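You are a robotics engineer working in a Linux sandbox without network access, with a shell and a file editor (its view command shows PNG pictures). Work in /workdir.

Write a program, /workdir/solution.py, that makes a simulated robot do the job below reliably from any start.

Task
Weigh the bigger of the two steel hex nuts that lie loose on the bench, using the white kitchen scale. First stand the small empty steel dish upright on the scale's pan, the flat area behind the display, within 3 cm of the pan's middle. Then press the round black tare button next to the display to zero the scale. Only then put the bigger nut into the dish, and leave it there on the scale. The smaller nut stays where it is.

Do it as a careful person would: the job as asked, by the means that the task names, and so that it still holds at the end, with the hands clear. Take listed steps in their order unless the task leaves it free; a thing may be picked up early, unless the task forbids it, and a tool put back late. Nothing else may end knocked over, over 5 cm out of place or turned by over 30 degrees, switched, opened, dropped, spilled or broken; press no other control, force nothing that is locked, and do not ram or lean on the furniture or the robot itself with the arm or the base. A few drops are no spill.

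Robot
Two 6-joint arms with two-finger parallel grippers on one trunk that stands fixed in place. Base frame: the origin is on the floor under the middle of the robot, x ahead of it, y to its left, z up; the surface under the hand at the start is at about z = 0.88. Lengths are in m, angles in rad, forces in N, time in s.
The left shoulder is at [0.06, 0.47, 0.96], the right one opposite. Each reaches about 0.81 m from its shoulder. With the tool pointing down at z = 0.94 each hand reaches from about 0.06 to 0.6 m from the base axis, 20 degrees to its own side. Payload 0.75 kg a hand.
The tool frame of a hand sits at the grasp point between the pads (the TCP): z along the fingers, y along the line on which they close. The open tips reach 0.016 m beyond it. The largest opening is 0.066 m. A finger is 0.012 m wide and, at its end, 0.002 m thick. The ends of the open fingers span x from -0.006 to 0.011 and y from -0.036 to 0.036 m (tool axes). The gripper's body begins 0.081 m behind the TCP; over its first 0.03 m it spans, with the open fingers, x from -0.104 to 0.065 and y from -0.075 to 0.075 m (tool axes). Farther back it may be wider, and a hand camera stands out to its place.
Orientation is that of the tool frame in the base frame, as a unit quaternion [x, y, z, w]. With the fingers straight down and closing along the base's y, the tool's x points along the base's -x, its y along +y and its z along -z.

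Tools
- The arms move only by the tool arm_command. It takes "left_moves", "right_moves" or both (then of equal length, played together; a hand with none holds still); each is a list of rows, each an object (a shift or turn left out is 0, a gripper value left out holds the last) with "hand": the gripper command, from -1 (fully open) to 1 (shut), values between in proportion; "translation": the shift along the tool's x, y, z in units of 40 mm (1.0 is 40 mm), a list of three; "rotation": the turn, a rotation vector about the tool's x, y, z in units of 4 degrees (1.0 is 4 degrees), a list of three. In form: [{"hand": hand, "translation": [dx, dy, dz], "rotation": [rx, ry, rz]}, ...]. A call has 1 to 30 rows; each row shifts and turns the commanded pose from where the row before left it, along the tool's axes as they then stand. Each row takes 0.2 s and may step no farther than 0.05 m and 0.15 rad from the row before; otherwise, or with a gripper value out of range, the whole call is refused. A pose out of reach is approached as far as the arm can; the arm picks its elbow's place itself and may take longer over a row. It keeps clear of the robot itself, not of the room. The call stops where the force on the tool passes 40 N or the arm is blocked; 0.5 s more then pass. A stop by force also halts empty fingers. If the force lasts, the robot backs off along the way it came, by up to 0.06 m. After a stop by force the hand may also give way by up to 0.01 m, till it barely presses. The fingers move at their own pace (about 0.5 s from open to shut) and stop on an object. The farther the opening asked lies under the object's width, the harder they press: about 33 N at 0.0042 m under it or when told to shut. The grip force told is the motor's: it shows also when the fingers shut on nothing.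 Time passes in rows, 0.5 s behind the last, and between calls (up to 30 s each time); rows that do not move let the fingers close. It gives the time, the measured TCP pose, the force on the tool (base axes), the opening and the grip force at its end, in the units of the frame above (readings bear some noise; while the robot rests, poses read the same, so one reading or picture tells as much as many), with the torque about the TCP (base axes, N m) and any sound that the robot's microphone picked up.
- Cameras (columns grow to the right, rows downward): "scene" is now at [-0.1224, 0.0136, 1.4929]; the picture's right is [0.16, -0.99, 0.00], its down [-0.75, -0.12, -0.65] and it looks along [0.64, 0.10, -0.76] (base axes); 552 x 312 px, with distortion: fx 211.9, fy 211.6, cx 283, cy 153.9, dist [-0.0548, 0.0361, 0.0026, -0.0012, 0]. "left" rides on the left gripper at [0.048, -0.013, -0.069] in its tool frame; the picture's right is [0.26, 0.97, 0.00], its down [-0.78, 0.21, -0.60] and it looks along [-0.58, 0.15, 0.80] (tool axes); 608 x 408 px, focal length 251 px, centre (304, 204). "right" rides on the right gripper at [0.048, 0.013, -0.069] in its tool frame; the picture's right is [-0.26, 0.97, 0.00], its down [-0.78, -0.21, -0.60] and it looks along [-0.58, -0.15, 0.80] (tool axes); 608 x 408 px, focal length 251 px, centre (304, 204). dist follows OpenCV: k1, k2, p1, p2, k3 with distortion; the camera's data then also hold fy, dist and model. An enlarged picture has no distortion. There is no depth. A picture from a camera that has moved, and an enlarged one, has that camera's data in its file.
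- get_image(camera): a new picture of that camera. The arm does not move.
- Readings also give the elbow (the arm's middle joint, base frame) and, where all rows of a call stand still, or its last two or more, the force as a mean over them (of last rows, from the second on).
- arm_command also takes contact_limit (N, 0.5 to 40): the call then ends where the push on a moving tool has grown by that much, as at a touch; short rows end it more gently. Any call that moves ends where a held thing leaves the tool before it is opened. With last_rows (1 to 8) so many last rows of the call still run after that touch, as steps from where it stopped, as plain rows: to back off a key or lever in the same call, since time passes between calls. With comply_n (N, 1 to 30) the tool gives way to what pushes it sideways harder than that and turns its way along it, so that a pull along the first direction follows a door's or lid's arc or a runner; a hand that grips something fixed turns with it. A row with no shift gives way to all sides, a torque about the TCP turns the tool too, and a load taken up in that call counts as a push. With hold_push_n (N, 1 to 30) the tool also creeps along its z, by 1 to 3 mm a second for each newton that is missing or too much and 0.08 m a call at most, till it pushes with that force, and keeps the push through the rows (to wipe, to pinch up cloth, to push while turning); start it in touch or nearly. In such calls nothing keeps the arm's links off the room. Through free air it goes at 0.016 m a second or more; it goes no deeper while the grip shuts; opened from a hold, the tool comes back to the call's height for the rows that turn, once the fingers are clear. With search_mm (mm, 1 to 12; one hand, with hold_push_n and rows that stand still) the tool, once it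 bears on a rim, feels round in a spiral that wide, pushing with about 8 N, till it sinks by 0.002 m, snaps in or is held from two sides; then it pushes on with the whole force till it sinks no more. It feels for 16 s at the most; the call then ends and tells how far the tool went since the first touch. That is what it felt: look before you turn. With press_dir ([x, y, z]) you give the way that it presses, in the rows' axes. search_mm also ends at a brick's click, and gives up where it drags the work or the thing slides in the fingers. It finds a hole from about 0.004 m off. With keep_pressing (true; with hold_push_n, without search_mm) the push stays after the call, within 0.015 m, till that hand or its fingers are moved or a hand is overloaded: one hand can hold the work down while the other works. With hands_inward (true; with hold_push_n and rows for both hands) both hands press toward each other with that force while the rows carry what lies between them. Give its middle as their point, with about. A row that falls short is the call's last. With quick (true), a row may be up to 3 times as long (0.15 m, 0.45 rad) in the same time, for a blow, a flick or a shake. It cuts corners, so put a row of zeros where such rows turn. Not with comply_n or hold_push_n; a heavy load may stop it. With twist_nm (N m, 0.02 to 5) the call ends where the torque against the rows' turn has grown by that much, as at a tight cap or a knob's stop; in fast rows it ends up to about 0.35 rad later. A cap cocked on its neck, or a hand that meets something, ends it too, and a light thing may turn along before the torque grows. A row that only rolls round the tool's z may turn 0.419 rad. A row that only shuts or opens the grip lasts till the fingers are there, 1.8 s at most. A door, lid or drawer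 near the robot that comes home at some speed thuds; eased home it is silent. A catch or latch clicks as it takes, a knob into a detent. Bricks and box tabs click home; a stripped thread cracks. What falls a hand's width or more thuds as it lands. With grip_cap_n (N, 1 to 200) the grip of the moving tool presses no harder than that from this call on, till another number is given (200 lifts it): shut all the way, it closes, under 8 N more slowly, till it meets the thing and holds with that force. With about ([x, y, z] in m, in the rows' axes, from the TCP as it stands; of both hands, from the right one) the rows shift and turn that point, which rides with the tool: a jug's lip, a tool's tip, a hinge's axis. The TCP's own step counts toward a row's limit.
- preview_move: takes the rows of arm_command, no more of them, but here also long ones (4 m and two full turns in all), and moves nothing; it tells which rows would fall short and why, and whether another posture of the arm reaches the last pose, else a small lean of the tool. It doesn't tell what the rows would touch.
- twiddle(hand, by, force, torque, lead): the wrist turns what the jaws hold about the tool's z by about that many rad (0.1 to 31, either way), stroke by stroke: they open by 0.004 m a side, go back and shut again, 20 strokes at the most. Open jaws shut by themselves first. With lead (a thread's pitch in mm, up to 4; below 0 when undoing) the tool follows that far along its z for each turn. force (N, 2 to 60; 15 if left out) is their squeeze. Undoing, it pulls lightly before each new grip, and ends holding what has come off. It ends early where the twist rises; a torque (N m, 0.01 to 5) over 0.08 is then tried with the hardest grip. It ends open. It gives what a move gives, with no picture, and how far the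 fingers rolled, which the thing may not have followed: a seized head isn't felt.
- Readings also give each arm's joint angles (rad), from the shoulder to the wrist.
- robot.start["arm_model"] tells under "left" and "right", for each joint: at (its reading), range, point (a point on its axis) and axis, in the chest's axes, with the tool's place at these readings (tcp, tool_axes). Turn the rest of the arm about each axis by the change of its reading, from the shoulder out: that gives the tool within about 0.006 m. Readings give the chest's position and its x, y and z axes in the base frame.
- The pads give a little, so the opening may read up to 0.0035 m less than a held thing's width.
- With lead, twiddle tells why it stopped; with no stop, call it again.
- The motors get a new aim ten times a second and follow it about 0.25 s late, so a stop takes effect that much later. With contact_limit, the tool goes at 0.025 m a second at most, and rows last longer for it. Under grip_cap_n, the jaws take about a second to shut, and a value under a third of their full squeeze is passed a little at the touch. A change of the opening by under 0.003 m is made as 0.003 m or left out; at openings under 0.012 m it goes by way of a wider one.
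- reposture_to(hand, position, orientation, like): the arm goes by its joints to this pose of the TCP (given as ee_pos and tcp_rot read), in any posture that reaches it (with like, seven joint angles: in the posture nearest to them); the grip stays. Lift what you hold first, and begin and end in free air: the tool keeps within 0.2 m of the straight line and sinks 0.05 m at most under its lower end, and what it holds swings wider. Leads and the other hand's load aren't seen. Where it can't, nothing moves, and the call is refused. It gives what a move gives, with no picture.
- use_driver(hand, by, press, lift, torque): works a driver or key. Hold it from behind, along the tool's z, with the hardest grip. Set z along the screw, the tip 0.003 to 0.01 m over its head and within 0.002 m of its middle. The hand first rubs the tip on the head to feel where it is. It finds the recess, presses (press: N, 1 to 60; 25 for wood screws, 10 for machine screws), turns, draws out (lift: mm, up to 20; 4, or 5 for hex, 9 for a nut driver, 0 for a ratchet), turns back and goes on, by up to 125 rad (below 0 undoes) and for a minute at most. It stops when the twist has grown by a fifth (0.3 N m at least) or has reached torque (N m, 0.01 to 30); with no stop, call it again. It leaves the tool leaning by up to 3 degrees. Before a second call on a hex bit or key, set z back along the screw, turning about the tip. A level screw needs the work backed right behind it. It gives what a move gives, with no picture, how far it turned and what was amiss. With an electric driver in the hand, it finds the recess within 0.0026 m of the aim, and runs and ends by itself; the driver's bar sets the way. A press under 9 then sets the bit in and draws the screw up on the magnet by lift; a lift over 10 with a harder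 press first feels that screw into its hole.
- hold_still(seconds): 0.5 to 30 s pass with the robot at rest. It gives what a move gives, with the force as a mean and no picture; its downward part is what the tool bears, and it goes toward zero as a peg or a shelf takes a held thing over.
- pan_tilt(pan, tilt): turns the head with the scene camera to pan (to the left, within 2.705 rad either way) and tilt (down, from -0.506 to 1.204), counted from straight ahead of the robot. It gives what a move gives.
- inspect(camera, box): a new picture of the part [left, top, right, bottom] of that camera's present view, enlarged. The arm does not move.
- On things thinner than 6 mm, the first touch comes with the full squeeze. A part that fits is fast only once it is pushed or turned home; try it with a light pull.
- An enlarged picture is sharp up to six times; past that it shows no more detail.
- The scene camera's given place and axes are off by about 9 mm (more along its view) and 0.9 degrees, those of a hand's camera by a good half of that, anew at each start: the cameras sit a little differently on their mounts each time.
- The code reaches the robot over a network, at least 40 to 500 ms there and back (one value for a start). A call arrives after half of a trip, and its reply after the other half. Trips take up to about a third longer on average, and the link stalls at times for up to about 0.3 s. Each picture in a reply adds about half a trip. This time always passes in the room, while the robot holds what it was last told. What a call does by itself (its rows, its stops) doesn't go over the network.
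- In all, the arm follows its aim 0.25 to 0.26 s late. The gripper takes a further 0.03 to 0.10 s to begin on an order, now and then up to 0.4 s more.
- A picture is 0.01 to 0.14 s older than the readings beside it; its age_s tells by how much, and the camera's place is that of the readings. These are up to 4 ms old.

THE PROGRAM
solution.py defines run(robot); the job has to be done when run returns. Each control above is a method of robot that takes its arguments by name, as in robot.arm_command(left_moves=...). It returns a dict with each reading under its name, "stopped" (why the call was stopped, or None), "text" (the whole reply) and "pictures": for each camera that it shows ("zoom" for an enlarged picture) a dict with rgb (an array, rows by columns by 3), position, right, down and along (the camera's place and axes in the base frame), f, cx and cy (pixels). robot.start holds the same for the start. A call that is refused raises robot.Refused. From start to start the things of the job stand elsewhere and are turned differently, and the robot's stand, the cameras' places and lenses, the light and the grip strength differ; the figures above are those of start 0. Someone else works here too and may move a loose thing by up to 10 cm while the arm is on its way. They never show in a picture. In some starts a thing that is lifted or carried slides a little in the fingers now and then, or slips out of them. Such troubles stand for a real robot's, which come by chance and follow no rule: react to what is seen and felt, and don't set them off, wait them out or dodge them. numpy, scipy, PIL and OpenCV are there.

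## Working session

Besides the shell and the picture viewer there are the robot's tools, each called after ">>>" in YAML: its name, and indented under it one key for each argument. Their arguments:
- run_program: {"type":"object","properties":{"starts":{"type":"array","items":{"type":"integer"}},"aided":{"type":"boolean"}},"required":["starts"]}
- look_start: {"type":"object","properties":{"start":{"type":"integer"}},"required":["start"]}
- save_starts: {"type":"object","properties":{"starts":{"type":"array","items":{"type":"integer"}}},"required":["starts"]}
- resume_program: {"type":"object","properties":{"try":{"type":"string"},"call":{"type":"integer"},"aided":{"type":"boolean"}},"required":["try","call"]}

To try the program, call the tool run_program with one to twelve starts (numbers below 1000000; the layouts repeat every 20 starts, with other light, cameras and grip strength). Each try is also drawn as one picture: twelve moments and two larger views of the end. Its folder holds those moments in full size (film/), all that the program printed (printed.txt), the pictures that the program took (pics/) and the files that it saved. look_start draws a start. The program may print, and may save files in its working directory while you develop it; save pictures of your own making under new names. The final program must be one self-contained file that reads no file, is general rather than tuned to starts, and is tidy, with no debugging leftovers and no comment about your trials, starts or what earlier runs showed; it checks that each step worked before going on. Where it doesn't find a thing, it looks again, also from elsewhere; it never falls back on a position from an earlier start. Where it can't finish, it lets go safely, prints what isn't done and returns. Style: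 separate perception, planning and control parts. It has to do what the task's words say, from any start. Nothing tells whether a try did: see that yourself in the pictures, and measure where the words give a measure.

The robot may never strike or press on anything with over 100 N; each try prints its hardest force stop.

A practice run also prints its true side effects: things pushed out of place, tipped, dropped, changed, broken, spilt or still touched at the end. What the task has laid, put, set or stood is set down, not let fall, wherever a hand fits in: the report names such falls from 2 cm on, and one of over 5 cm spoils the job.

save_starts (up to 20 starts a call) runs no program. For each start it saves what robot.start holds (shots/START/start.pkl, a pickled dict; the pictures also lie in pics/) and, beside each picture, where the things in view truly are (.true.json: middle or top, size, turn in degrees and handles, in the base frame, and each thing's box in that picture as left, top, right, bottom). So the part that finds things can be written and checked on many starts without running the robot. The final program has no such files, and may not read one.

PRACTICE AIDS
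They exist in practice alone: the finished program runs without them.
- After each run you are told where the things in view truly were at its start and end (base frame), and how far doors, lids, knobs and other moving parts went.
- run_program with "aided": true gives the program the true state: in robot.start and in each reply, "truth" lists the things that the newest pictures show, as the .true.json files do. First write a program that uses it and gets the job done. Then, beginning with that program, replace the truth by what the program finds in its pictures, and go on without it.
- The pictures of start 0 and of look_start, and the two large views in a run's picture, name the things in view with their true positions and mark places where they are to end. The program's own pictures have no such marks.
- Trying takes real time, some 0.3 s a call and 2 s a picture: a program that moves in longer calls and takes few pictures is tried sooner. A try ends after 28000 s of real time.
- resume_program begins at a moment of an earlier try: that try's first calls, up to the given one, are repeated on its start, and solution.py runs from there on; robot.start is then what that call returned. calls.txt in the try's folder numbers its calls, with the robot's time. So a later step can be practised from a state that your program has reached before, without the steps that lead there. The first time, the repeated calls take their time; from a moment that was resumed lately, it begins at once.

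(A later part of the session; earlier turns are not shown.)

```bash
cd /workdir && cat runs/013_start0/notes.txt | cut -c1-220 | head -230
```

```text
[1 3s] move left [0.33 0.34 1.15] miss [ 0.4  1.  -3.1 -0.5  1.   0.2] F [2.5, -2.3, -6.2] w 0.066 0.81 None
[2 5s] move right [ 0.33 -0.34  1.15] miss [ 1.2 -1.6 -0.4  0.5  0.6  0. ] F [4.2, 3.3, -2.8] w 0.066 0.813 None
[8 6s] fit_scale 1.0 0.86
[9 6s] locate 108 111 [1.  0.8 0.4] [0.12 0.17 0.04] [ 0.6  0.1 -0.1  0.8 -0.1 -0.6] True
[9 6s] fix [10.7  3.3 -0.   3.3 -0.3 -2.5]
[10 6s] locate 103 104 [1.  0.8 0.4] [0.11 0.16 0.04] [ 0.5 -0.2  0.  -0.4 -0.2  1. ] True
[10 6s] fix [10.5 -1.6  1.7 -1.4 -0.9  4. ]
[10 6s] likely dish [(0.91, array([ 0.412, -0.219,  0.916])), (0.58, array([ 0.387, -0.205,  0.916])), (0.37, array([0.295, 0.312, 0.916]))]
[11 6s] fit dish 1.0 0.85 True [1.5 0.3 0.3] [-0.  -0.1 -4.7]
[11 6s] likely bigger nut [(0.89, array([0.445, 0.3  , 0.893])), (0.41, array([0.304, 0.009, 0.911])), (0.4, array([0.411, 0.258, 0.893]))]
[12 6s] fit bigger nut 1.0 1.0 True [0.7 0.4 0.1] [-0.  -0.  -3.8]
[12 6s] likely smaller nut [(0.83, array([0.419, 0.261, 0.888])), (0.65, array([ 0.306, -0.045,  0.906])), (0.52, array([ 0.421, -0.244,  0.888]))]
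[12 6s] LAYOUT scale [0.3984 0.0105 0.898 ] zero True dish [ 0.4139 -0.219   0.9163] inf nut [0.4457 0.3004 0.8933] small [0.419 0.261 0.888]
[12 6s] plan right 0.86 yaws 40 30 z [ 0.28  0.21 -0.94]
[13 14s] move right [ 0.4462 -0.2519  1.002 ] miss [-4.2  3.3 -3.6 -0.4  0.5  0.1] F [0.6, 0.7, 6.5] w 0.0281 0.739 None
[14 14s] locate 21 26 [0.9 1.  0.6] [0.25 0.28 0.09] [-0.2  0.4 -0.1 -0.3 -0.4  0.1] True
[14 14s] fix [-1.4  4.  -0.9 -0.9 -1.1  0.3]
[14 14s] fit dish 0.64 0.96 True [ 0.8 -0.2  0.6] [-0.  0. -0.]
[14 14s] seen [ 0.4137 -0.2195  0.9169] 40.2
[15 16s] move right [ 0.446  -0.2524  0.9476] miss [ 1.2  1.2  0.4  0.1 -0.2  0.1] F [1.3, 1.3, 6.7] w 0.0281 0.704 None
[16 16s] locate 11 13 [0.8 0.8 0.7] [0.26 0.26 0.15] [-0.3 -0.2  0.2  0.1  0.1 -0.1] True
[16 16s] fix [-1.2 -0.7  0.6  0.1  0.1 -0.1]
[16 16s] fit dish 0.53 0.86 True [0.9 0.2 0.2] [-0.  0.  0.]
[16 16s] seen [ 0.4133 -0.2197  0.9171] 40.3
[17 18s] move right [ 0.4456 -0.2526  0.9128] miss [-0.1 -0.6  0.7  0.1  0.2  0.2] F [1.9, 0.1, 6.1] w 0.0281 0.684 None
[18 20s] grip 0.0 0.0032 32.6
[19 21s] move right [ 0.4456 -0.2526  0.9477] miss [ 0.3  0.2 -2.3 -0.2  0.2  0.2] F [1.5, 1.3, -10.5] w 0.0032 0.705 None
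[20 21s] fit dish 0.22 0.66 True [-2.  -1.5 -0.2] [-2.8  0.4  2.9]
[21 26s] move right [ 0.4394 -0.027   0.9472] miss [ 0.7 -1.3  2.9  0.  -0.5 -0.2] F [-15.6, -16.8, -5.8] w 0.0029 0.889 None
[22 26s] locate 6 6 [1.6 2.5 2.2] [1.13 0.87 0.18] [-0.1 -0.3  0.2  1.1 -0.3  0. ] False
[22 26s] on_scale 0.08 1.0 [ 0.   1.7 -0.3] [ 0.22 -0.01 -0.02]
[22 26s] fit dish 0.22 0.68 True [ 0.6 -0.2  1.3] [-0.6  2.7  0. ]
[23 27s] move right [ 0.4392 -0.027   0.9368] miss [ 0.1  0.1 -4.9 -0.5  0.4  0.1] F [17.9, 19.4, -0.3] w 0.0029 0.873 None
[23 27s] expect [ 0.4392 -0.027   0.9308]
[24 30s] push 1.5 [ 0.4 -0.1  0.1  1.  -0.8 -0.1] [ 0.4397 -0.027   0.932 ] F [14.3, 16.5, 5.0] None
[25 31s] grip 0.0209 0.0209 0.0
[25 31s] released [ 0.4393 -0.0274  0.9312]
[26 33s] move right [ 0.4393 -0.0274  0.9862] miss [-1.5  0.7 -8.2 -0.3  0.6  0.1] F [-0.3, 0.4, -9.5] w 0.0209 0.895 None
[27 36s] move right [ 0.33 -0.34  1.15] miss [ 1.3 -4.1 -0.9  1.1  0.3 -0.1] F [0.9, 1.3, -9.1] w 0.066 0.801 None
[31 36s] fit_scale 1.0 0.95
[31 36s] likely dish [(0.88, array([0.418, 0.013, 0.934])), (0.72, array([0.413, 0.013, 0.926])), (0.6, array([0.396, 0.012, 0.926]))]
[32 36s] fit dish 1.0 0.67 True [1.  0.2 0.2] [ 0.  -0.2 -1.9]
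[32 36s] likely bigger nut [(0.89, array([0.445, 0.3  , 0.893])), (0.41, array([0.411, 0.258, 0.893])), (0.41, array([ 0.303, -0.003,  0.911]))]
[33 36s] fit bigger nut 1.0 1.0 True [0.7 0.4 0.2] [ 0.  -0.  -3.9]
[33 36s] likely smaller nut [(0.85, array([0.419, 0.261, 0.888])), (0.64, array([ 0.308, -0.045,  0.906])), (0.47, array([ 0.419, -0.015,  0.906]))]
[33 36s] LAYOUT scale [0.3977 0.0104 0.898 ] zero False dish [0.4191 0.0134 0.9342] 0.0046 nut [0.4457 0.3004 0.8934] small [0.419 0.261 0.888]
[33 36s] plan right 0.17 yaws 60 60 z [ 0.14  0.   -0.99]
[34 44s] move right [ 0.3144 -0.0392  0.9974] miss [-6.1  7.4  1.8 -0.4 -1.3  0.1] F [-8.4, -16.5, -4.6] w 0.066 0.862 None
[35 44s] locate 44 50 [0.5 0.4 0.5] [0.07 0.15 0.05] [ 0.2 -0.1  0.2  0.5  0.2  0.1] True
[35 44s] fix [2.1 0.8 3.2 1.6 0.6 0.3]
[35 44s] on_scale 0.7 0.98 [-0.2  1.  -1.7] [ 0.11 -0.13  0.07]
[35 44s] fix [-0.2  1.1 -1.5  0.1 -0.1  0.1]
[36 46s] move right [ 0.3144 -0.0392  0.9424] miss [-0.3  0.2  0.1 -0.1  0.2  0.1] F [0.5, 2.7, 6.4] w 0.0 0.823 None
[37 46s] locate 9 13 [0.6 1.3 1.4] [0.57 0.31 0.18] [ 0.3 -1.8 -2.6  1.  -1.7  1.1] False
[37 46s] on_scale 0.42 0.91 [-0.9  0.2 -0.9] [0.   0.06 0.15]
[37 46s] fix [-1.1  0.3 -1.   0.   0.1  0.2]
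[38 48s] move right [ 0.3144 -0.0392  0.9214] miss [ 0.9 -1.4  0.1  0.2  0.  -0.2] F [1.3, 2.7, 6.1] w 0.0 0.809 None
[39 49s] move right [ 0.3144 -0.0392  0.9214] miss [-0.2 -0.2  0.5 -0.  -0.   0.1] F [-9.5, -15.8, -2.9] w 0.0 0.811 None
[39 49s] expect [ 0.3144 -0.0392  0.9174]
[40 52s] push 5 [ 1.5  3.1 -5.9  0.6 -0.3 -0.1] [ 0.3157 -0.0363  0.916 ] F [0.8, 0.7, 12.2] None
[41 53s] move right [ 0.3157 -0.0363  0.971 ] miss [-2.4 -1.  -9.6 -0.7  0.1  0.1] F [-0.2, -0.6, -8.4] w 0.0 0.837 None
[42 57s] move right [ 0.33 -0.34  1.15] miss [-2.7  0.4  2.5  0.4 -0.4  0.4] F [0.4, 1.4, -8.9] w 0.066 0.802 None
[46 57s] fit_scale 1.0 0.98
[46 57s] likely dish [(0.88, array([0.42 , 0.013, 0.934])), (0.72, array([0.413, 0.013, 0.926])), (0.59, array([0.396, 0.012, 0.926]))]
[47 57s] fit dish 1.0 0.66 True [-0.5  0.2  0. ] [ 0.  -0.1  1.8]
[47 57s] likely bigger nut [(0.89, array([0.445, 0.3  , 0.893])), (0.43, array([0.303, 0.009, 0.911])), (0.4, array([0.411, 0.258, 0.893]))]
[48 57s] fit bigger nut 1.0 1.0 True [0.7 0.4 0.1] [-0.  -0.  -3.8]
[48 57s] likely smaller nut [(0.85, array([0.419, 0.261, 0.888])), (0.63, array([ 0.308, -0.045,  0.906])), (0.48, array([ 0.419, -0.016,  0.906]))]
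[48 57s] LAYOUT scale [0.3977 0.0104 0.898 ] zero True dish [0.4192 0.0135 0.934 ] 0.0047 nut [0.4457 0.3004 0.8933] small [0.419 0.261 0.888]
[48 57s] plan left 1.24 yaws -64 -60 z [ 0.28  0.   -0.96]
[49 64s] move left [0.4468 0.298  0.9801] miss [-0.6 -3.5 -1.3 -0.   0.1 -0.5] F [2.1, -1.4, 7.8] w 0.042 0.701 None
[50 64s] locate 34 37 [0.5 0.4 0.4] [0.15 0.12 0.08] [-0.  -0.1 -0.2  0.1 -0.1 -0.5] True
[50 64s] fix [-2.  -3.  -2.6  0.3 -0.2 -1.9]
[50 64s] fit bigger nut 1.0 0.98 True [-0.4  0.   1.4] [-0.  -0.  -0.2]
[50 64s] seen [0.4453 0.3015 0.8947] -64.0
[51 66s] move left [0.4465 0.2991 0.9265] miss [ 0.1 -1.2  1.7  0.1 -0.  -0.3] F [2.9, -0.9, 7.4] w 0.042 0.664 None
[52 66s] locate 20 26 [0.5 0.4 0.4] [0.16 0.15 0.11] [ 0.2 -0.2 -0.1 -0.3  0.4 -0.7] True
[52 66s] fix [-0.2 -1.5 -0.3 -0.3  0.4 -0.7]
[52 66s] fit bigger nut 1.0 0.98 True [ 1.5  0.5 -1.3] [-0.   0.  -0.2]
[52 66s] seen [0.4462 0.3012 0.8934] -64.2
[53 69s] move left [0.4473 0.2988 0.9002] miss [-0.6 -0.1 -0.4 -0.1  0.   0.2] F [2.3, -1.7, 7.4] w 0.042 0.644 None
[54 70s] grip 0.0 0.0288 32.8
[55 74s] move left [0.4289 0.1008 0.9335] miss [-0.2  2.2  0.5  0.5 -0.3 -0.4] F [-14.5, 14.3, -4.3] w 0.0288 0.796 None
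[56 74s] locate 7 9 [1.  1.2 1.2] [0.51 0.54 0.23] [-0.1  0.1 -0.2 -0.3 -0.8  0.3] False
[56 74s] on_scale 0.29 0.68 [-2.4  0.6 -3.7] [-1.44 -0.09 -0.14]
[56 74s] fix [-2.4 -1.  -2.2 -1.4 -0.1 -0.1]
[57 78s] move left [0.4205 0.0112 0.9635] miss [ 0.2 -0.3  0.8  0.2  0.   0. ] F [-17.8, 22.1, -7.1] w 0.0288 0.919 None
[58 78s] locate 17 19 [0.9 0.9 0.5] [0.19 0.2  0.13] [ 0.4 -0.2  0.5  1.  -1.1  1.3] True
[58 78s] fix [ 5.1  1.9  2.4  1.4 -1.4  1.7]
[58 78s] fit dish 0.68 0.42 True [-0.8 -0.6  0.6] [0. 0. 0.]
[58 78s] fit dish 0.49 0.14 True [-1.2  0.5  0.4] [-0.  0. -0.]
[58 78s] TROUBLE the dish is no longer where it was
[60 86s] move left [0.4473 0.2989 0.9055] miss [-1.2  1.1 -0.2 -0.4  0.2  0.4] F [-0.2, 0.5, 8.1] w 0.0288 0.65 None
[61 89s] push 1.5 [ 0.1 -0.1  0.   0.   0.   0. ] [0.4462 0.2999 0.9053] F [-1.2, 0.5, 7.9] None
[62 90s] grip 0.0368 0.0369 0.0
[62 90s] released [0.4461 0.3002 0.9047]
[63 92s] move left [0.4461 0.3002 0.9597] miss [-0.6  0.6 -0.3  0.2  0.1  0.2] F [-0.9, 0.5, -10.6] w 0.0369 0.685 None
[64 95s] move left [0.33 0.34 1.15] miss [-2.3  0.3  1.3  0.  -0.3 -0.2] F [0.9, -0.9, -7.9] w 0.0658 0.804 None
[68 95s] fit_scale 1.0 0.98
[68 95s] likely dish [(0.88, array([0.42 , 0.013, 0.934])), (0.71, array([0.413, 0.013, 0.926])), (0.6, array([0.396, 0.012, 0.926]))]
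[69 95s] fit dish 1.0 0.69 True [-0.7  0.1  0.3] [-0.  -0.2  1.8]
[69 95s] likely bigger nut [(0.88, array([0.441, 0.3  , 0.893])), (0.43, array([0.303, 0.009, 0.911])), (0.39, array([0.411, 0.258, 0.893]))]
[70 95s] fit bigger nut 1.0 1.0 True [0.6 0.  0.1] [-0.   0.   3.8]
[70 95s] likely smaller nut [(0.85, array([0.419, 0.261, 0.888])), (0.63, array([ 0.308, -0.045,  0.906])), (0.48, array([ 0.419, -0.016,  0.906]))]
[70 95s] LAYOUT scale [0.3977 0.0104 0.898 ] zero True dish [0.419  0.0135 0.9343] 0.0045 nut [0.4414 0.3005 0.8933] small [0.419 0.261 0.888]
[70 95s] plan left 1.23 yaws -66 -60 z [ 0.28  0.   -0.96]
[71 103s] move left [0.4424 0.2981 0.98  ] miss [ 1.1 -0.7 -1.3 -0.2  0.2  0.3] F [1.4, -0.7, 7.1] w 0.0428 0.703 None
[72 103s] locate 41 46 [0.5 0.4 0.5] [0.15 0.11 0.07] [-0.   0.   0.2  0.2  0.5 -0.3] True
[72 103s] fix [-2.7  0.   0.7  0.5  1.4 -0.8]
[72 103s] fit bigger nut 1.0 0.97 True [-0.3  0.1  1.8] [-0. -0.  0.]
[72 103s] seen [0.4411 0.3016 0.8951] -66.1
[73 105s] move left [0.4422 0.2992 0.9268] miss [ 2.8 -0.6  1.2  0.1  0.2 -0.1] F [3.3, -0.5, 8.2] w 0.0428 0.663 None
[74 105s] locate 16 23 [0.7 0.5 0.4] [0.19 0.19 0.15] [ 0.2  0.  -0.4 -0.4  0.1 -0.6] True
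[74 105s] fix [-0.1 -0.7 -0.9 -0.4  0.1 -0.6]
[74 105s] fit bigger nut 1.0 0.98 True [ 1.4  0.3 -1.7] [-0.   0.  -0.3]
[74 105s] seen [0.4416 0.3012 0.8934] -66.4
[75 107s] move left [0.4427 0.2988 0.9001] miss [-1.   0.1  0.2 -0.1 -0.2 -0.2] F [3.5, 0.2, 7.2] w 0.0428 0.639 None
[76 108s] grip 0.0 0.0288 32.1
[77 113s] move left [0.4274 0.1009 0.9337] miss [ 0.4  3.6 -1.2  0.3  0.1 -0. ] F [-13.5, 13.7, -3.7] w 0.0288 0.793 None
[78 113s] locate 7 10 [0.9 1.5 1.2] [0.61 0.5  0.25] [-0.1 -0.2 -0.2  0.1 -0.8  0.4] False
[78 113s] on_scale 0.29 0.68 [-2.4  0.4 -3.7] [-1.55 -0.15 -0.16]
[78 113s] fix [-2.4 -1.3 -2.  -1.5 -0.1 -0.2]
[79 116s] move left [0.4203 0.0112 0.9637] miss [-1.7 -1.3 -0.7  0.1 -0.   0. ] F [-15.8, 22.0, -7.3] w 0.0288 0.918 None
[80 116s] locate 17 21 [0.9 0.8 0.5] [0.17 0.17 0.13] [ 0.6 -0.1  0.4  1.  -1.   1.1] True
[80 116s] fix [ 5.7  2.3  1.9  1.3 -1.3  1.4]
[80 116s] fit dish 0.71 0.41 True [ 0.2 -0.3  0.2] [ 0.  0. -0.]
[80 116s] fit dish 0.51 0.09 True [-0.4  0.2 -0.3] [-0.  0.  0.]
[80 116s] TROUBLE the dish is no longer where it was
[82 125s] move left [0.4416 0.2987 0.9061] miss [ 3.  -0.8  1.2 -0.4  0.  -0. ] F [2.3, -1.0, 7.4] w 0.0288 0.651 None
[83 127s] push 1.5 [-0.7  0.3 -3.4  0.2  0.   0.2] [0.4438 0.2982 0.9039] F [2.0, -1.4, 5.7] None
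[84 128s] grip 0.0368 0.0369 0.1
[84 128s] released [0.4442 0.2984 0.9038]
[85 130s] move left [0.4442 0.2984 0.9588] miss [-0.7  1.4 -1.6  0.4 -0.  -0.1] F [-1.2, -0.8, -10.9] w 0.0369 0.683 None
[86 134s] move left [0.33 0.34 1.15] miss [-2.3  0.   0.1 -0.1 -0.1  0.3] F [1.4, 0.1, -10.1] w 0.0658 0.802 None
[90 134s] fit_scale 1.0 0.98
[90 134s] likely dish [(0.88, array([0.418, 0.013, 0.934])), (0.71, array([0.413, 0.013, 0.926])), (0.59, array([0.396, 0.012, 0.926]))]
[91 134s] fit dish 1.0 0.69 True [0.9 0.1 0.2] [-0.  -0.2 -2.1]
[91 134s] likely bigger nut [(0.89, array([0.438, 0.298, 0.893])), (0.43, array([0.303, 0.009, 0.911])), (0.39, array([0.411, 0.258, 0.893]))]
[92 134s] fit bigger nut 1.0 1.0 True [ 0.8 -0.1  0.1] [ 0.  -0.   1.7]
[92 134s] likely smaller nut [(0.84, array([0.419, 0.261, 0.888])), (0.65, array([ 0.308, -0.045,  0.906])), (0.47, array([0.445, 0.302, 0.888]))]
[92 134s] LAYOUT scale [0.3977 0.0104 0.898 ] zero True dish [0.419  0.0134 0.9342] 0.0045 nut [0.4386 0.2985 0.8933] small [0.419 0.261 0.888]
[92 134s] plan left 1.6 yaws -68 -60 z [ 0.28  0.   -0.96]
[93 142s] move left [0.4395 0.2961 0.9801] miss [ 2.6 -0.8  2.6 -0.2 -0.4 -0.1] F [2.9, -1.6, 7.5] w 0.0428 0.704 None
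[94 142s] locate 39 42 [0.5 0.4 0.4] [0.15 0.12 0.07] [-0.1  0.   0.1  0.1  0.5 -0.3] True
[94 142s] fix [-3.2  0.   0.3  0.4  1.4 -0.7]
[94 142s] fit bigger nut 1.0 0.98 True [-0.2  0.3  1.3] [-0.  -0.  -0.2]
[94 142s] seen [0.4385 0.2996 0.8946] -68.5
[95 144s] move left [0.4394 0.2972 0.9263] miss [ 1.1  0.4 -1.7  0.1  0.4 -0.1] F [2.7, -1.7, 7.7] w 0.0428 0.659 None
[96 144s] locate 16 21 [0.6 0.5 0.6] [0.27 0.18 0.15] [-0.4  0.2 -0.4 -0.7  0.  -0.1] True
[96 144s] fix [-1.6 -0.1 -0.8 -0.7  0.  -0.1]
[96 144s] fit bigger nut 1.0 1.0 True [ 1.3  0.2 -1.3] [-0.  -0.   0.6]
[96 144s] seen [0.4379 0.3002 0.8933] -68.0
[97 146s] move left [0.4389 0.2978 0.9001] miss [-2.3 -1.6 -0.7  0.1  0.1  0.3] F [1.7, -0.4, 6.9] w 0.0428 0.64 None
[98 147s] move left [0.4389 0.2978 0.9001] miss [ 0.1  0.5 -0.  -0.2  0.1 -0.3] F [-8.0, 2.6, 1.2] w 0.0428 0.643 None
[99 148s] grip 0.0 0.0288 33.5
[100 151s] move left [0.4263 0.101  0.9337] miss [  7.9 130.    0.8   0.2  -0.4  -4.9] F [2.5, -1.2, 2.0] w 0.0 0.694 stopped in row 8 (left hand): the held thing left the tool; the commanded pose is now the measured one
[100 151s] TROUBLE the left arm was stopped (stopped in row 8 (left hand): the held thing left the tool; the commanded pose is now the measured one)
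[101 153s] move left [0.4342 0.231  0.9894] miss [-2.5  0.9  1.5 -0.1  0.  -0.2] F [-0.2, 0.1, -10.0] w 0.0 0.732 None
[102 156s] move left [0.33 0.34 1.15] miss [ 1.8  0.8  0.9 -0.3 -0.3  0.1] F [0.6, -1.3, -9.8] w 0.066 0.808 None
[106 156s] fit_scale 1.0 0.98
[106 156s] likely dish [(0.88, array([0.418, 0.013, 0.934])), (0.71, array([0.413, 0.013, 0.926])), (0.6, array([0.396, 0.012, 0.926]))]
[107 156s] fit dish 1.0 0.67 True [1.  0.1 0.1] [ 0.  -0.2 -0.3]
[107 156s] likely bigger nut [(0.87, array([0.447, 0.259, 0.893])), (0.48, array([0.406, 0.258, 0.893])), (0.43, array([0.303, 0.009, 0.911]))]
[108 156s] fit bigger nut 1.0 1.0 True [-0.1 -0.3  0.1] [-0. -0. -4.]
[108 156s] likely smaller nut [(0.84, array([0.413, 0.261, 0.888])), (0.63, array([ 0.307, -0.045,  0.906])), (0.49, array([ 0.419, -0.016,  0.906]))]
[108 156s] LAYOUT scale [0.3977 0.0104 0.898 ] zero True dish [0.4191 0.0134 0.9341] 0.0046 nut [0.4469 0.2587 0.8933] small [0.413 0.261 0.888]
[108 156s] plan left 1.38 yaws -4 -45 z [ 0.28  0.   -0.96]
[109 163s] move left [0.4495 0.2585 0.98  ] miss [-2.5 -1.2 -0.8 -0.2 -0.2  0.1] F [2.7, -0.2, 7.1] w 0.042 0.725 None
[110 163s] locate 31 37 [0.8 0.5 0.6] [0.09 0.28 0.07] [ 0.5 -0.   0.3  0.3 -0.1  0.3] True
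[110 163s] fix [ 6.3  1.8  3.6  0.9 -0.2  0.8]
[110 163s] fit bigger nut 1.0 0.97 True [ 0.2 -0.4  0.5] [ 0. -0.  0.]
[110 163s] seen [0.4468 0.259  0.8938] -4.0
[111 165s] move left [0.4494 0.2588 0.9255] miss [ 0.7 -1.2  0.8 -0.   0.2  0.2] F [2.0, -2.5, 6.1] w 0.042 0.682 None
[112 165s] locate 20 24 [0.5 0.4 0.4] [0.08 0.24 0.07] [-0.1  0.  -0.  -0.2  0.1 -0.5] True
[112 165s] fix [-0.5 -0.7 -0.3 -0.2  0.1 -0.5]
[112 165s] fit bigger nut 1.0 1.0 True [ 0.5 -0.6 -0.8] [0.  0.  0.2]
[112 165s] seen [0.4471 0.2591 0.893 ] -3.7
[113 167s] move left [0.4497 0.259  0.8997] miss [ 0.7  2.   0.3 -0.  -0.  -0.1] F [2.3, -2.1, 7.2] w 0.042 0.663 None
[114 168s] move left [0.4497 0.259  0.8997] miss [-1.  -0.  -1.2  0.2  0.2 -0.2] F [-13.5, 9.5, -1.3] w 0.042 0.664 None
[115 169s] move left [0.4497 0.259  0.8997] miss [ 0.  -0.6 -0.2 -0.1  0.1  0.3] F [-5.9, 4.3, -6.2] w 0.042 0.665 None
[116 171s] grip 0.0 0.0288 32.8
[117 175s] move left [0.4312 0.101  0.9336] miss [-0.5 -0.5  1.1  0.1 -0.1  0. ] F [-14.2, 13.9, -4.3] w 0.0288 0.795 None
[118 175s] locate 10 12 [0.5 0.6 0.7] [0.23 0.25 0.12] [-0.2 -0.3 -0.4  0.1 -0.5  0.1] True
[118 175s] fix [-1.2 -2.6 -3.6  0.3 -1.3  0.3]
[118 175s] on_scale 0.23 0.8 [ 0.1 -0.4  0.4] [-0.13 -0.13 -0.11]
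[118 175s] fix [ 0.2 -0.7  0.6 -0.1 -0.1 -0.1]
[119 178s] move left [0.421  0.0116 0.9636] miss [ 1.   1.6 -1.9  0.5 -0.1 -0.1] F [-15.6, 21.5, -6.3] w 0.0288 0.908 None
[120 178s] locate 12 15 [0.8 1.  0.6] [0.22 0.27 0.12] [-0.1  0.1  0.1 -0.2 -0.   0.5] True
[120 178s] fix [-0.2  0.9  0.8 -0.3 -0.   0.6]
[120 178s] fit dish 0.76 0.3 True [ 0.4 -0.6  1.3] [ 0.   0.1 -0. ]
[120 178s] TROUBLE the dish is no longer where it was
[122 188s] move left [0.4499 0.2586 0.9055] miss [ 2.1 -0.3  1.9 -0.4 -0.2  0.3] F [3.4, -0.7, 6.6] w 0.0288 0.678 None
[123 190s] push 1.5 [-0.1  0.1 -2.4  0.   0.   0. ] [0.4519 0.2584 0.9051] F [3.9, -1.8, 6.7] None
[124 191s] grip 0.0368 0.0369 0.0
[124 191s] released [0.4517 0.2582 0.9034]
[125 193s] move left [0.4517 0.2582 0.9584] miss [-2.4  0.1 -0.8 -0.1  0.5 -0.1] F [0.2, 0.1, -10.4] w 0.0369 0.708 None
[126 196s] move left [0.33 0.34 1.15] miss [-2.1  3.   1.5 -0.  -0.6 -0.1] F [0.1, -1.2, -10.0] w 0.0658 0.801 None
[130 196s] fit_scale 1.0 0.98
[130 196s] likely dish [(0.88, array([0.42 , 0.013, 0.934])), (0.7, array([0.413, 0.013, 0.926])), (0.59, array([0.396, 0.012, 0.926]))]
[131 196s] fit dish 1.0 0.67 True [-0.4  0.1 -0. ] [-0.  -0.1 -0.2]
[131 196s] likely bigger nut [(0.89, array([0.447, 0.26 , 0.893])), (0.43, array([0.408, 0.257, 0.893])), (0.42, array([0.303, 0.009, 0.911]))]
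[132 196s] fit bigger nut 1.0 1.0 True [0.8 0.3 0.2] [-0.  -0.   0.9]
[132 196s] likely smaller nut [(0.83, array([0.413, 0.261, 0.888])), (0.65, array([ 0.308, -0.045,  0.906])), (0.5, array([0.454, 0.262, 0.888]))]
[132 196s] LAYOUT scale [0.3977 0.0104 0.898 ] zero True dish [0.4193 0.0134 0.934 ] 0.0047 nut [0.4478 0.2603 0.8934] small [0.413 0.261 0.888]
[132 196s] plan left 1.34 yaws 1 -45 z [ 0.28  0.   -0.96]
[133 202s] move left [0.4505 0.2604 0.9801] miss [ 1.5 -2.4 -0.4  0.   0.3  0.2] F [3.4, -1.0, 7.3] w 0.0428 0.735 None
[134 202s] locate 38 41 [0.7 0.4 0.5] [0.08 0.23 0.05] [ 0.2  0.2  0.3  0.   0.4 -0.1] True
[134 202s] fix [ 1.6  2.7  2.3  0.2  1.3 -0.3]
[134 202s] fit bigger nut 1.0 0.98 True [0.1 0.4 0.3] [0.  0.  0.2]
[134 202s] seen [0.4477 0.2604 0.8937] 1.1
[135 204s] move left [0.4503 0.2605 0.9254] miss [ 1.2 -0.6 -0.1  0.1  0.  -0. ] F [3.8, -1.1, 7.6] w 0.0428 0.685 None
[136 204s] locate 17 21 [0.5 0.4 0.4] [0.08 0.24 0.07] [-0.1 -0.  -0.  -0.  -0.1 -0.4] True
[136 204s] fix [-0.2 -0.7 -0.1 -0.  -0.1 -0.4]
[136 204s] fit bigger nut 1.0 1.0 True [ 0.5  0.3 -0.6] [-0.   0.   0.1]
[136 204s] seen [0.448  0.2605 0.893 ] 1.2
[137 206s] move left [0.4506 0.2606 0.8998] miss [-0.1 -0.5 -1.1  0.1  0.  -0.1] F [3.4, -2.9, 6.4] w 0.0428 0.669 None
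[138 208s] grip 0.0 0.0288 33.2
[139 210s] move left [0.4315 0.101  0.9334] miss [ 17.7 144.2   0.7  -0.2   0.   42.5] F [0.5, 0.5, 0.9] w 0.0 0.696 stopped in row 5 (left hand): the held thing left the tool; the commanded pose is now the measured one
[139 210s] TROUBLE the left arm was stopped (stopped in row 5 (left hand): the held thing left the tool; the commanded pose is now the measured one)
[140 212s] move left [0.4492 0.2452 0.9891] miss [-2.4  2.3  1.7 -0.  -0.   0.1] F [0.2, 0.4, -10.4] w 0.0 0.733 None
[141 214s] move left [0.33 0.34 1.15] miss [ 0.8  1.7  0.9 -0.3 -0.7 -0. ] F [0.2, -1.0, -9.6] w 0.066 0.795 None
[145 214s] fit_scale 1.0 0.98
[145 214s] likely dish [(0.88, array([0.42 , 0.013, 0.934])), (0.71, array([0.413, 0.013, 0.926])), (0.59, array([0.396, 0.012, 0.926]))]
[146 214s] fit dish 1.0 0.65 True [-0.6  0.2  0.1] [-0.  -0.1  2.7]
[146 214s] likely bigger nut [(0.9, array([0.443, 0.259, 0.893])), (0.42, array([0.303, 0.009, 0.911])), (0.38, array([0.304, 0.02 , 0.911]))]
[147 214s] fit bigger nut 1.0 1.0 True [ 0.4 -0.   0.1] [-0.  -0.   2.2]
[147 214s] likely smaller nut [(0.83, array([0.413, 0.261, 0.888])), (0.64, array([ 0.308, -0.045,  0.906])), (0.49, array([ 0.42 , -0.016,  0.906]))]
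[147 214s] LAYOUT scale [0.3977 0.0104 0.898 ] zero True dish [0.4191 0.0135 0.9341] 0.0046 nut [0.4434 0.259  0.8933] small [0.413 0.261 0.888]
[147 214s] plan left 1.31 yaws 2 -45 z [ 0.28  0.   -0.96]
[148 221s] move left [0.4461 0.2591 0.9801] miss [-2.3 -0.7 -1.   0.1  0.1 -0. ] F [3.4, -0.2, 7.2] w 0.042 0.717 None
```

View /workdir/runs/013_start0/film.png

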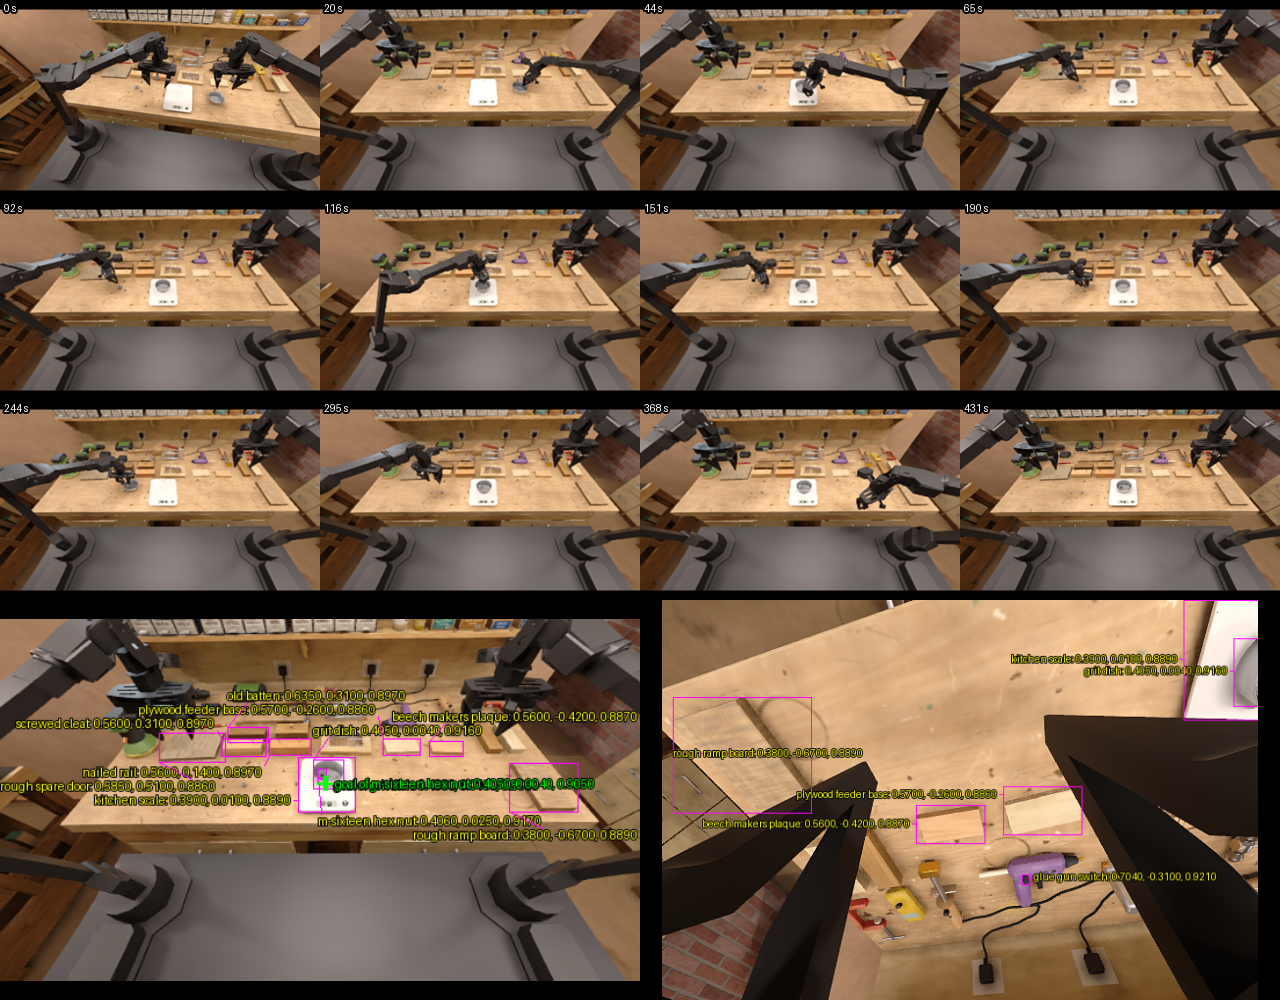

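```bash
cd /workdir && cat runs/013_start0/notes.txt | cut -c1-200 | sed -n '230,420p' | grep -v "smaller nut\|fit_scale\|locate\| fix " | head -130
```

```text
[148 221s] move left [0.4461 0.2591 0.9801] miss [-2.3 -0.7 -1.   0.1  0.1 -0. ] F [3.4, -0.2, 7.2] w 0.042 0.717 None
[149 221s] fit bigger nut 1.0 0.97 True [0.3 0.  0.3] [-0.   0.   0.3]
[149 221s] seen [0.4435 0.2588 0.8936] 2.5
[150 223s] move left [0.4461 0.2589 0.9254] miss [ 0.9 -0.2 -0.5  0.2  0.2  0. ] F [2.6, -2.3, 6.7] w 0.042 0.68 None
[151 223s] fit bigger nut 1.0 0.97 True [-0.4 -0.   0.7] [-0.   0.  -0.3]
[151 223s] seen [0.4419 0.2595 0.8943] 2.2
[152 225s] move left [0.4445 0.2596 0.9011] miss [ 1.  -1.1 -0.5 -0.3 -0.2 -0.1] F [3.9, -0.8, 7.0] w 0.042 0.666 None
[153 226s] move left [0.4445 0.2596 0.9011] miss [-1.3  1.5 -0.9  0.4  0.5  0.5] F [1.9, -2.0, -3.5] w 0.042 0.666 None
[154 227s] move left [0.4445 0.2596 0.9011] miss [ 1.2 -1.2 -0.2 -0.3 -0.2 -0.1] F [14.8, -9.1, -1.1] w 0.042 0.666 None
[155 229s] grip 0.0 0.0288 32.9
[156 234s] move left [0.4292 0.1012 0.9336] miss [-0.6  2.4  1.   0.3 -0.1  0.1] F [-14.2, 15.3, -3.8] w 0.0288 0.793 None
[157 234s] on_scale 0.22 0.79 [ 0.2  0.9 -0.2] [-0.04 -0.17 -0.04]
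[158 237s] move left [0.4209 0.0116 0.9636] miss [ 0.4 -1.4 -1.5  0.1 -0.2 -0.2] F [-15.4, 21.8, -6.2] w 0.0288 0.907 None
[159 237s] fit dish 0.76 0.31 True [-0.5  0.9  1.5] [ 0.  -0.  -0.1]
[159 237s] TROUBLE the dish is no longer where it was
[161 246s] move left [0.4459 0.2584 0.9068] miss [ 2.4 -2.3  4.3 -0.9 -0.3  0.3] F [4.0, -4.1, 10.9] w 0.0288 0.677 None
[162 248s] push 1.5 [ 0.  -0.1  0.   0.   0.  -0.1] [0.4483 0.256  0.9111] F [2.9, -3.2, 9.9] None
[163 250s] grip 0.0368 0.0367 0.0
[163 250s] released [0.4481 0.2568 0.9094]
[164 252s] move left [0.4481 0.2568 0.9644] miss [-1.  -0.3 -2.2  0.1  0.7  0. ] F [-0.9, 0.0, -10.6] w 0.0369 0.714 None
[165 254s] move left [0.33 0.34 1.15] miss [-0.4  0.8  2.1  0.2 -0.4 -0. ] F [0.3, -1.5, -9.7] w 0.0658 0.804 None
[169 254s] likely dish [(0.9, array([0.444, 0.247, 0.916])), (0.51, array([0.425, 0.232, 0.916])), (0.5, array([0.408, 0.237, 0.916]))]
[170 254s] fit dish 1.0 0.93 True [-2.  -0.7 -0. ] [-0.2 -0.2 -1.8]
[170 254s] likely bigger nut [(0.93, array([0.45 , 0.263, 0.893])), (0.46, array([0.396, 0.272, 0.893])), (0.45, array([ 0.304, -0.005,  0.911]))]
[171 254s] fit bigger nut 1.0 0.98 True [-0.2 -0.2  0.2] [ 0.1 -0.1  1.6]
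[171 254s] LAYOUT scale [0.3977 0.0104 0.898 ] zero False dish [0.4422 0.2459 0.916 ] inf nut [0.4498 0.2628 0.8934] small [0.403 0.277 0.888]
[171 254s] plan left 0.56 yaws -62 -90 z [ 0.14  0.21 -0.97]
[172 262s] move left [0.4039 0.2202 1.0012] miss [-0.3  1.4 -1.2 -0.   0.2  0.4] F [1.6, -1.1, 8.2] w 0.0278 0.724 None
[173 262s] fit dish 0.98 0.94 True [-0.2 -0.4 -0.4] [0.  0.1 0. ]
[173 262s] seen [0.4423 0.2466 0.9155] -61.8
[174 264s] move left [0.4041 0.2208 0.9458] miss [-0.5 -0.3  2.  -0.   0.  -0.1] F [2.4, -0.6, 6.7] w 0.0278 0.677 None
[175 264s] fit dish 0.83 0.88 True [ 0.2  1.5 -0.6] [-0.2  0.1  0. ]
[175 264s] seen [0.4428 0.2462 0.915 ] -61.8
[176 266s] move left [0.4045 0.2204 0.9104] miss [ 0.4  0.  -1.2 -0.3 -0.3 -0.2] F [2.0, -2.0, 6.8] w 0.0278 0.652 None
[177 267s] grip 0.0 0.002 32.8
[178 269s] move left [0.4045 0.2204 0.9474] miss [ 0.1 -0.8 -2.3  0.4  0.3 -0.1] F [0.4, 1.1, -10.9] w 0.0021 0.682 None
[179 269s] fit dish 0.51 0.74 True [ 0.3 -0.4  3.9] [-0.  -0.3 -0.1]
[180 274s] move left [0.3694 0.0061 0.9511] miss [-1.1  1.4  0.6 -0.3  0.3  0.1] F [-12.0, 20.3, -6.7] w 0.002 0.87 None
[181 274s] on_scale 0.36 0.67 [0.6 1.  1.8] [-0.38  0.18  0.44]
[181 274s] fit dish 0.56 0.48 True [ 0.7 -0.2  1.8] [-1.2 -0.8 -0.4]
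[182 275s] move left [0.3693 0.0055 0.9409] miss [ 0.   0.2 -0.4  0.1  0.  -0.2] F [-11.7, 22.0, -5.6] w 0.002 0.876 None
[182 275s] expect [0.3693 0.0055 0.9349]
[183 277s] push 1.5 [ 1.6 -2.9 -4.4 -0.5 -0.3 -0.1] [0.3709 0.0028 0.9361] F [1.5, -0.8, 6.4] None
[184 279s] grip 0.019999999999999997 0.02 0.1
[184 279s] released [0.3708 0.0032 0.9344]
[185 280s] move left [0.3708 0.0032 0.9894] miss [-1.   2.  -6.5  0.6  0.2  0.3] F [0.0, 2.0, -9.4] w 0.02 0.902 None
[186 285s] move left [0.33 0.34 1.15] miss [-1.4 -0.6  3.  -0.5 -0.5 -0.5] F [1.8, -1.6, -8.1] w 0.066 0.793 None
[190 285s] likely dish [(0.9, array([0.413, 0.004, 0.934])), (0.72, array([0.405, 0.004, 0.926])), (0.56, array([0.388, 0.005, 0.934]))]
[191 285s] fit dish 1.0 0.62 True [-0.9  1.3  0.1] [ 0.  -0.1  3. ]
[191 285s] likely bigger nut [(0.68, array([0.414, 0.025, 0.911])), (0.53, array([0.394, 0.274, 0.893])), (0.4, array([0.304, 0.015, 0.911]))]
[192 285s] fit bigger nut 1.0 0.52 True [-0.1  0.  -0. ] [-0.   0.  -4.6]
[193 285s] fit bigger nut 1.0 0.22 False [ 0.6 -0.4  0. ] [0.  0.  1.6]
[194 291s] move left [0.3557 0.0103 1.028 ] miss [ 0.   2.1 -2.7  0.6  0.1  0.5] F [-13.7, 24.7, -11.3] w 0.066 0.941 None
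[195 291s] likely bigger nut [(0.47, array([0.41 , 0.025, 0.911])), (0.37, array([ 0.596, -0.112,  0.893])), (0.36, array([ 0.391, -0.011,  0.911]))]
[195 291s] fit bigger nut 1.0 0.47 True [ 0.2 -0.3 -0. ] [ 0.   0.  -1.6]
[196 295s] move left [0.36  0.272 1.028] miss [ 3.7 -2.8  2.8 -0.4 -0.4 -0.3] F [12.5, -9.3, 4.5] w 0.066 0.697 None
[197 295s] likely bigger nut [(0.49, array([0.397, 0.278, 0.893])), (0.32, array([ 0.587, -0.112,  0.893])), (0.31, array([0.599, 0.223, 0.893]))]
[197 295s] fit bigger nut 1.0 0.4 False [-2.  -0.3 -0.1] [ 0.   0.  -2.3]
[198 298s] move left [0.2   0.272 1.028] miss [ 0.   0.8  0.5  0.1 -0.1  0.3] F [8.1, -10.2, 4.1] w 0.066 0.556 None
[199 298s] likely bigger nut [(0.4, array([0.392, 0.281, 0.893])), (0.34, array([0.198, 0.331, 0.893])), (0.3, array([0.188, 0.308, 0.893]))]
[199 298s] fit bigger nut 1.0 0.52 False [ 0.4  0.8 -0.1] [ 0.  -0.  -2.9]
[200 301s] move left [0.33 0.34 1.15] miss [-1.1  0.4 -1.7 -0.2  0.3 -0.3] F [-11.4, 3.7, -12.6] w 0.066 0.796 None
[201 304s] move right [0.3511 0.0026 1.028 ] miss [ -1.1  -0.5 -15.9  -1.6   1.2  -0.1] F [-14.2, -26.3, -10.0] w 0.066 0.968 None
[202 304s] likely bigger nut [(0.48, array([0.411, 0.027, 0.911])), (0.4, array([0.427, 0.037, 0.911])), (0.34, array([ 0.572, -0.037,  0.893]))]
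[202 304s] fit bigger nut 1.0 0.52 True [-0.4 -0.2 -0.1] [-0.   0.  -4.1]
[202 304s] fit bigger nut 1.0 0.47 True [-0.3 -0.7 -0. ] [ 0.  0. -5.]
[203 308s] move right [ 0.36  -0.272  1.028] miss [ 5.3  0.1  1.5  0.  -0.5  0.2] F [11.5, 9.2, 4.8] w 0.066 0.694 None
[204 308s] likely bigger nut [(0.35, array([ 0.607, -0.105,  0.893])), (0.28, array([ 0.599, -0.13 ,  0.893])), (0.27, array([ 0.582, -0.129,  0.893]))]
[205 311s] move right [ 0.2   -0.272  1.028] miss [ 1.7 -1.8  1.   0.3  0.2 -0. ] F [8.5, 8.8, 3.5] w 0.066 0.558 None
[206 311s] likely bigger nut [(0.37, array([ 0.534, -0.309,  0.893])), (0.35, array([ 0.588, -0.015,  0.893])), (0.35, array([ 0.527, -0.225,  0.893]))]
[207 314s] move right [ 0.33 -0.34  1.15] miss [-2.6  3.  -1.4 -0.9 -0.1 -0. ] F [-10.6, -5.2, -11.5] w 0.066 0.8 None
[207 314s] TROUBLE the bigger nut is not to be seen
[211 314s] likely dish [(0.9, array([0.413, 0.005, 0.934])), (0.71, array([0.405, 0.005, 0.926])), (0.57, array([0.386, 0.005, 0.934]))]
[212 314s] fit dish 1.0 0.67 True [-0.5 -0.3 -0. ] [-0.  -0.  -0.9]
[212 314s] likely bigger nut [(0.69, array([0.414, 0.025, 0.911])), (0.52, array([0.394, 0.273, 0.893])), (0.39, array([0.304, 0.015, 0.911]))]
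[213 314s] fit bigger nut 1.0 0.53 True [-0.2 -0.  -0. ] [-0.   0.  -4.6]
[214 314s] fit bigger nut 1.0 0.25 False [0.7 0.  0.1] [ 0.  -0.  -3.8]
[215 321s] move left [0.3557 0.0103 1.028 ] miss [-1.4  0.4  0.2  0.4 -0.5 -0.1] F [-14.8, 25.9, -12.0] w 0.066 0.951 None
[216 321s] likely bigger nut [(0.46, array([ 0.599, -0.009,  0.893])), (0.46, array([0.41 , 0.025, 0.911])), (0.34, array([ 0.312, -0.003,  0.911]))]
[216 321s] fit bigger nut 1.0 0.68 True [ 1.8 -1.9  0.5] [ 0.  -0.  -4.1]
[217 325s] move left [0.33 0.34 1.15] miss [ 0.5 -1.4  1.3 -0.6 -0.2 -0.4] F [3.6, -2.4, -3.5] w 0.066 0.803 None
[217 325s] LAYOUT scale [0.3977 0.0104 0.898 ] zero False dish [0.4128 0.005  0.934 ] 0.0061 nut [ 0.6014 -0.0102  0.8937] small [0.401 0.278 0.888]
[217 325s] plan right 0.17 yaws 60 60 z [ 0.14  0.   -0.99]
[218 329s] move right [ 0.3144 -0.0392  0.9974] miss [-0.8  1.   0.9  0.4  0.6 -0.1] F [-9.9, -16.5, -4.4] w 0.066 0.86 None
[219 329s] on_scale 0.7 0.98 [-1.   0.7 -1.2] [ 0.26 -0.01 -0.1 ]
[220 331s] move right [ 0.3144 -0.0392  0.9424] miss [ 0.1  0.9 -0.4 -0.1 -0.1  0.3] F [0.8, 3.4, 7.0] w 0.0 0.828 None
[221 331s] on_scale 0.44 0.83 [-3.   2.1  3.1] [ 0.42  0.42 -0.28]
[222 333s] move right [ 0.3144 -0.0392  0.9214] miss [-0.6 -0.2 -0.8 -0.2 -0.2 -0.2] F [0.6, 2.4, 7.0] w 0.0 0.819 None
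[222 333s] expect [ 0.3144 -0.0392  0.9174]
[223 336s] push 5 [ 0.1  0.  -6.7  0.3  0.   0. ] [ 0.3139 -0.0394  0.9139] F [0.2, -0.4, 7.8] None
[224 338s] move right [ 0.3139 -0.0394  0.9689] miss [ 0.1 -0.2 -1.9 -0.4  0.6  0.3] F [-0.7, -0.6, -10.0] w 0.0 0.849 None
[225 341s] move right [ 0.33 -0.34  1.15] miss [ 1.6 -0.9  2.8 -0.1 -0.6 -0.4] F [-0.6, 0.1, -9.1] w 0.066 0.813 None
[229 341s] likely dish [(0.91, array([0.413, 0.005, 0.934])), (0.72, array([0.405, 0.005, 0.926])), (0.57, array([0.386, 0.005, 0.934]))]
[230 341s] fit dish 1.0 0.69 True [-0.5 -0.4 -0. ] [ 0.  -0.   0.7]
[230 341s] likely bigger nut [(0.7, array([0.414, 0.025, 0.911])), (0.53, array([0.394, 0.274, 0.893])), (0.43, array([0.303, 0.009, 0.911]))]
[231 341s] fit bigger nut 1.0 0.6 True [-0.1 -0.  -0. ] [-0.   0.  -4.2]
[232 341s] fit bigger nut 1.0 0.25 False [ 0.8 -0.3  0.1] [-0.  0. -1.]
[233 341s] fit bigger nut 1.0 0.37 True [ 0.4  1.4 -0. ] [-0.   0.  -0.2]
[234 348s] move left [0.3557 0.0103 1.028 ] miss [-0.2  0.8 -4.2  1.  -0.1  0.3] F [-14.6, 26.0, -12.8] w 0.066 0.953 None
[235 348s] likely bigger nut [(0.44, array([0.409, 0.025, 0.911])), (0.35, array([0.422, 0.025, 0.911])), (0.33, array([ 0.598, -0.005,  0.893]))]
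[235 348s] fit bigger nut 1.0 0.45 True [ 0.3 -0.2  0. ] [0.  0.  0.7]
[236 351s] move left [0.36  0.272 1.028] miss [ 1.5 -1.1  1.1 -0.4  0.1 -0.3] F [12.5, -10.3, 6.1] w 0.066 0.694 None
[237 351s] likely bigger nut [(0.51, array([0.399, 0.279, 0.893])), (0.31, array([ 0.589, -0.147,  0.893])), (0.31, array([0.599, 0.223, 0.893]))]
[237 351s] fit bigger nut 1.0 0.43 False [1.6 0.1 0.1] [-0.  -0.   0.5]
[238 354s] move left [0.2   0.272 1.028] miss [-1.   0.8  0.9 -0.2 -0.4  0.5] F [7.5, -10.8, 3.9] w 0.066 0.555 None
[239 354s] likely bigger nut [(0.41, array([0.392, 0.276, 0.893])), (0.33, array([0.497, 0.051, 0.911])), (0.33, array([0.533, 0.028, 0.893]))]
[239 354s] fit bigger nut 1.0 0.52 False [-1.6 -1.1 -0.1] [-0.   0.  -0.2]
[240 357s] move left [0.33 0.34 1.15] miss [-0.5  2.2 -2.1 -0.5  0.  -0.4] F [-11.5, 4.2, -13.1] w 0.066 0.793 None
[241 361s] move right [0.3495 0.0001 1.028 ] miss [-3.8  0.2 -0.6 -0.2  0.1 -0.1] F [-14.6, -27.0, -11.2] w 0.066 0.973 None
[242 361s] likely bigger nut [(0.47, array([0.41 , 0.026, 0.911])), (0.35, array([0.426, 0.036, 0.911])), (0.35, array([ 0.592, -0.006,  0.893]))]
[242 361s] fit bigger nut 1.0 0.48 True [-0.   0.7 -0.1] [-0.  0. -2.]
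[243 365s] move right [ 0.36  -0.272  1.028] miss [ 1.6 -0.  -0.3  0.2  0.1  0.3] F [11.1, 9.7, 4.5] w 0.066 0.691 None
[244 365s] likely bigger nut [(0.3, array([ 0.597, -0.103,  0.893])), (0.29, array([ 0.533, -0.221,  0.893])), (0.29, array([ 0.596, -0.13 ,  0.893]))]
[245 368s] move right [ 0.2   -0.272  1.028] miss [ 1.5  0.   0.1  0.2 -0.2 -0.2] F [7.7, 9.9, 3.0] w 0.066 0.558 None
[246 368s] likely bigger nut [(0.38, array([ 0.532, -0.27 ,  0.893])), (0.36, array([ 0.531, -0.243,  0.893])), (0.35, array([0.534, 0.006, 0.893]))]
[247 371s] move right [ 0.33 -0.34  1.15] miss [-1.6  3.5 -0.3 -0.3  0.1  0. ] F [-11.1, -5.3, -12.3] w 0.066 0.802 None
[247 371s] TROUBLE the bigger nut is not to be seen
[251 371s] likely dish [(0.9, array([0.413, 0.005, 0.934])), (0.72, array([0.405, 0.005, 0.926])), (0.56, array([0.386, 0.004, 0.934]))]
[252 371s] fit dish 1.0 0.7 True [-0.5 -0.4 -0. ] [ 0.  -0.   0.2]
[252 371s] likely bigger nut [(0.7, array([0.414, 0.025, 0.911])), (0.52, array([0.394, 0.273, 0.893])), (0.42, array([0.303, 0.009, 0.911]))]
[253 371s] fit bigger nut 1.0 0.6 True [-0.1 -0.  -0. ] [-0.   0.  -4.2]
[254 371s] fit bigger nut 1.0 0.27 False [1.  0.2 0.1] [ 0.   0.  -0.4]
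[255 371s] fit bigger nut 1.0 0.38 True [ 0.5  1.5 -0. ] [-0.   0.  -0.6]
[256 377s] move left [0.3557 0.0103 1.028 ] miss [-3.  -0.2 -3.3  0.7 -0.1  0.2] F [-14.7, 26.2, -11.1] w 0.066 0.951 None
[257 377s] likely bigger nut [(0.53, array([0.41 , 0.024, 0.911])), (0.38, array([ 0.587, -0.109,  0.893])), (0.38, array([ 0.608, -0.059,  0.893]))]
[257 377s] fit bigger nut 1.0 0.53 True [0.4 0.4 0.1] [-0.  -0.   1.3]
[258 381s] move left [0.36  0.272 1.028] miss [ 2.6 -4.8  2.4 -0.6 -0.1 -0. ] F [12.3, -10.6, 4.6] w 0.066 0.696 None
[259 381s] likely bigger nut [(0.44, array([0.399, 0.275, 0.893])), (0.3, array([0.598, 0.223, 0.893])), (0.29, array([0.54 , 0.228, 0.893]))]
[259 381s] fit bigger nut 1.0 0.28 False [-0.4 -0.3 -0. ] [0.  0.  1.1]
[260 384s] move left [0.2   0.272 1.028] miss [ 1.2  0.2  0.2 -0.  -0.5  0. ] F [7.8, -10.5, 5.2] w 0.066 0.555 None
```

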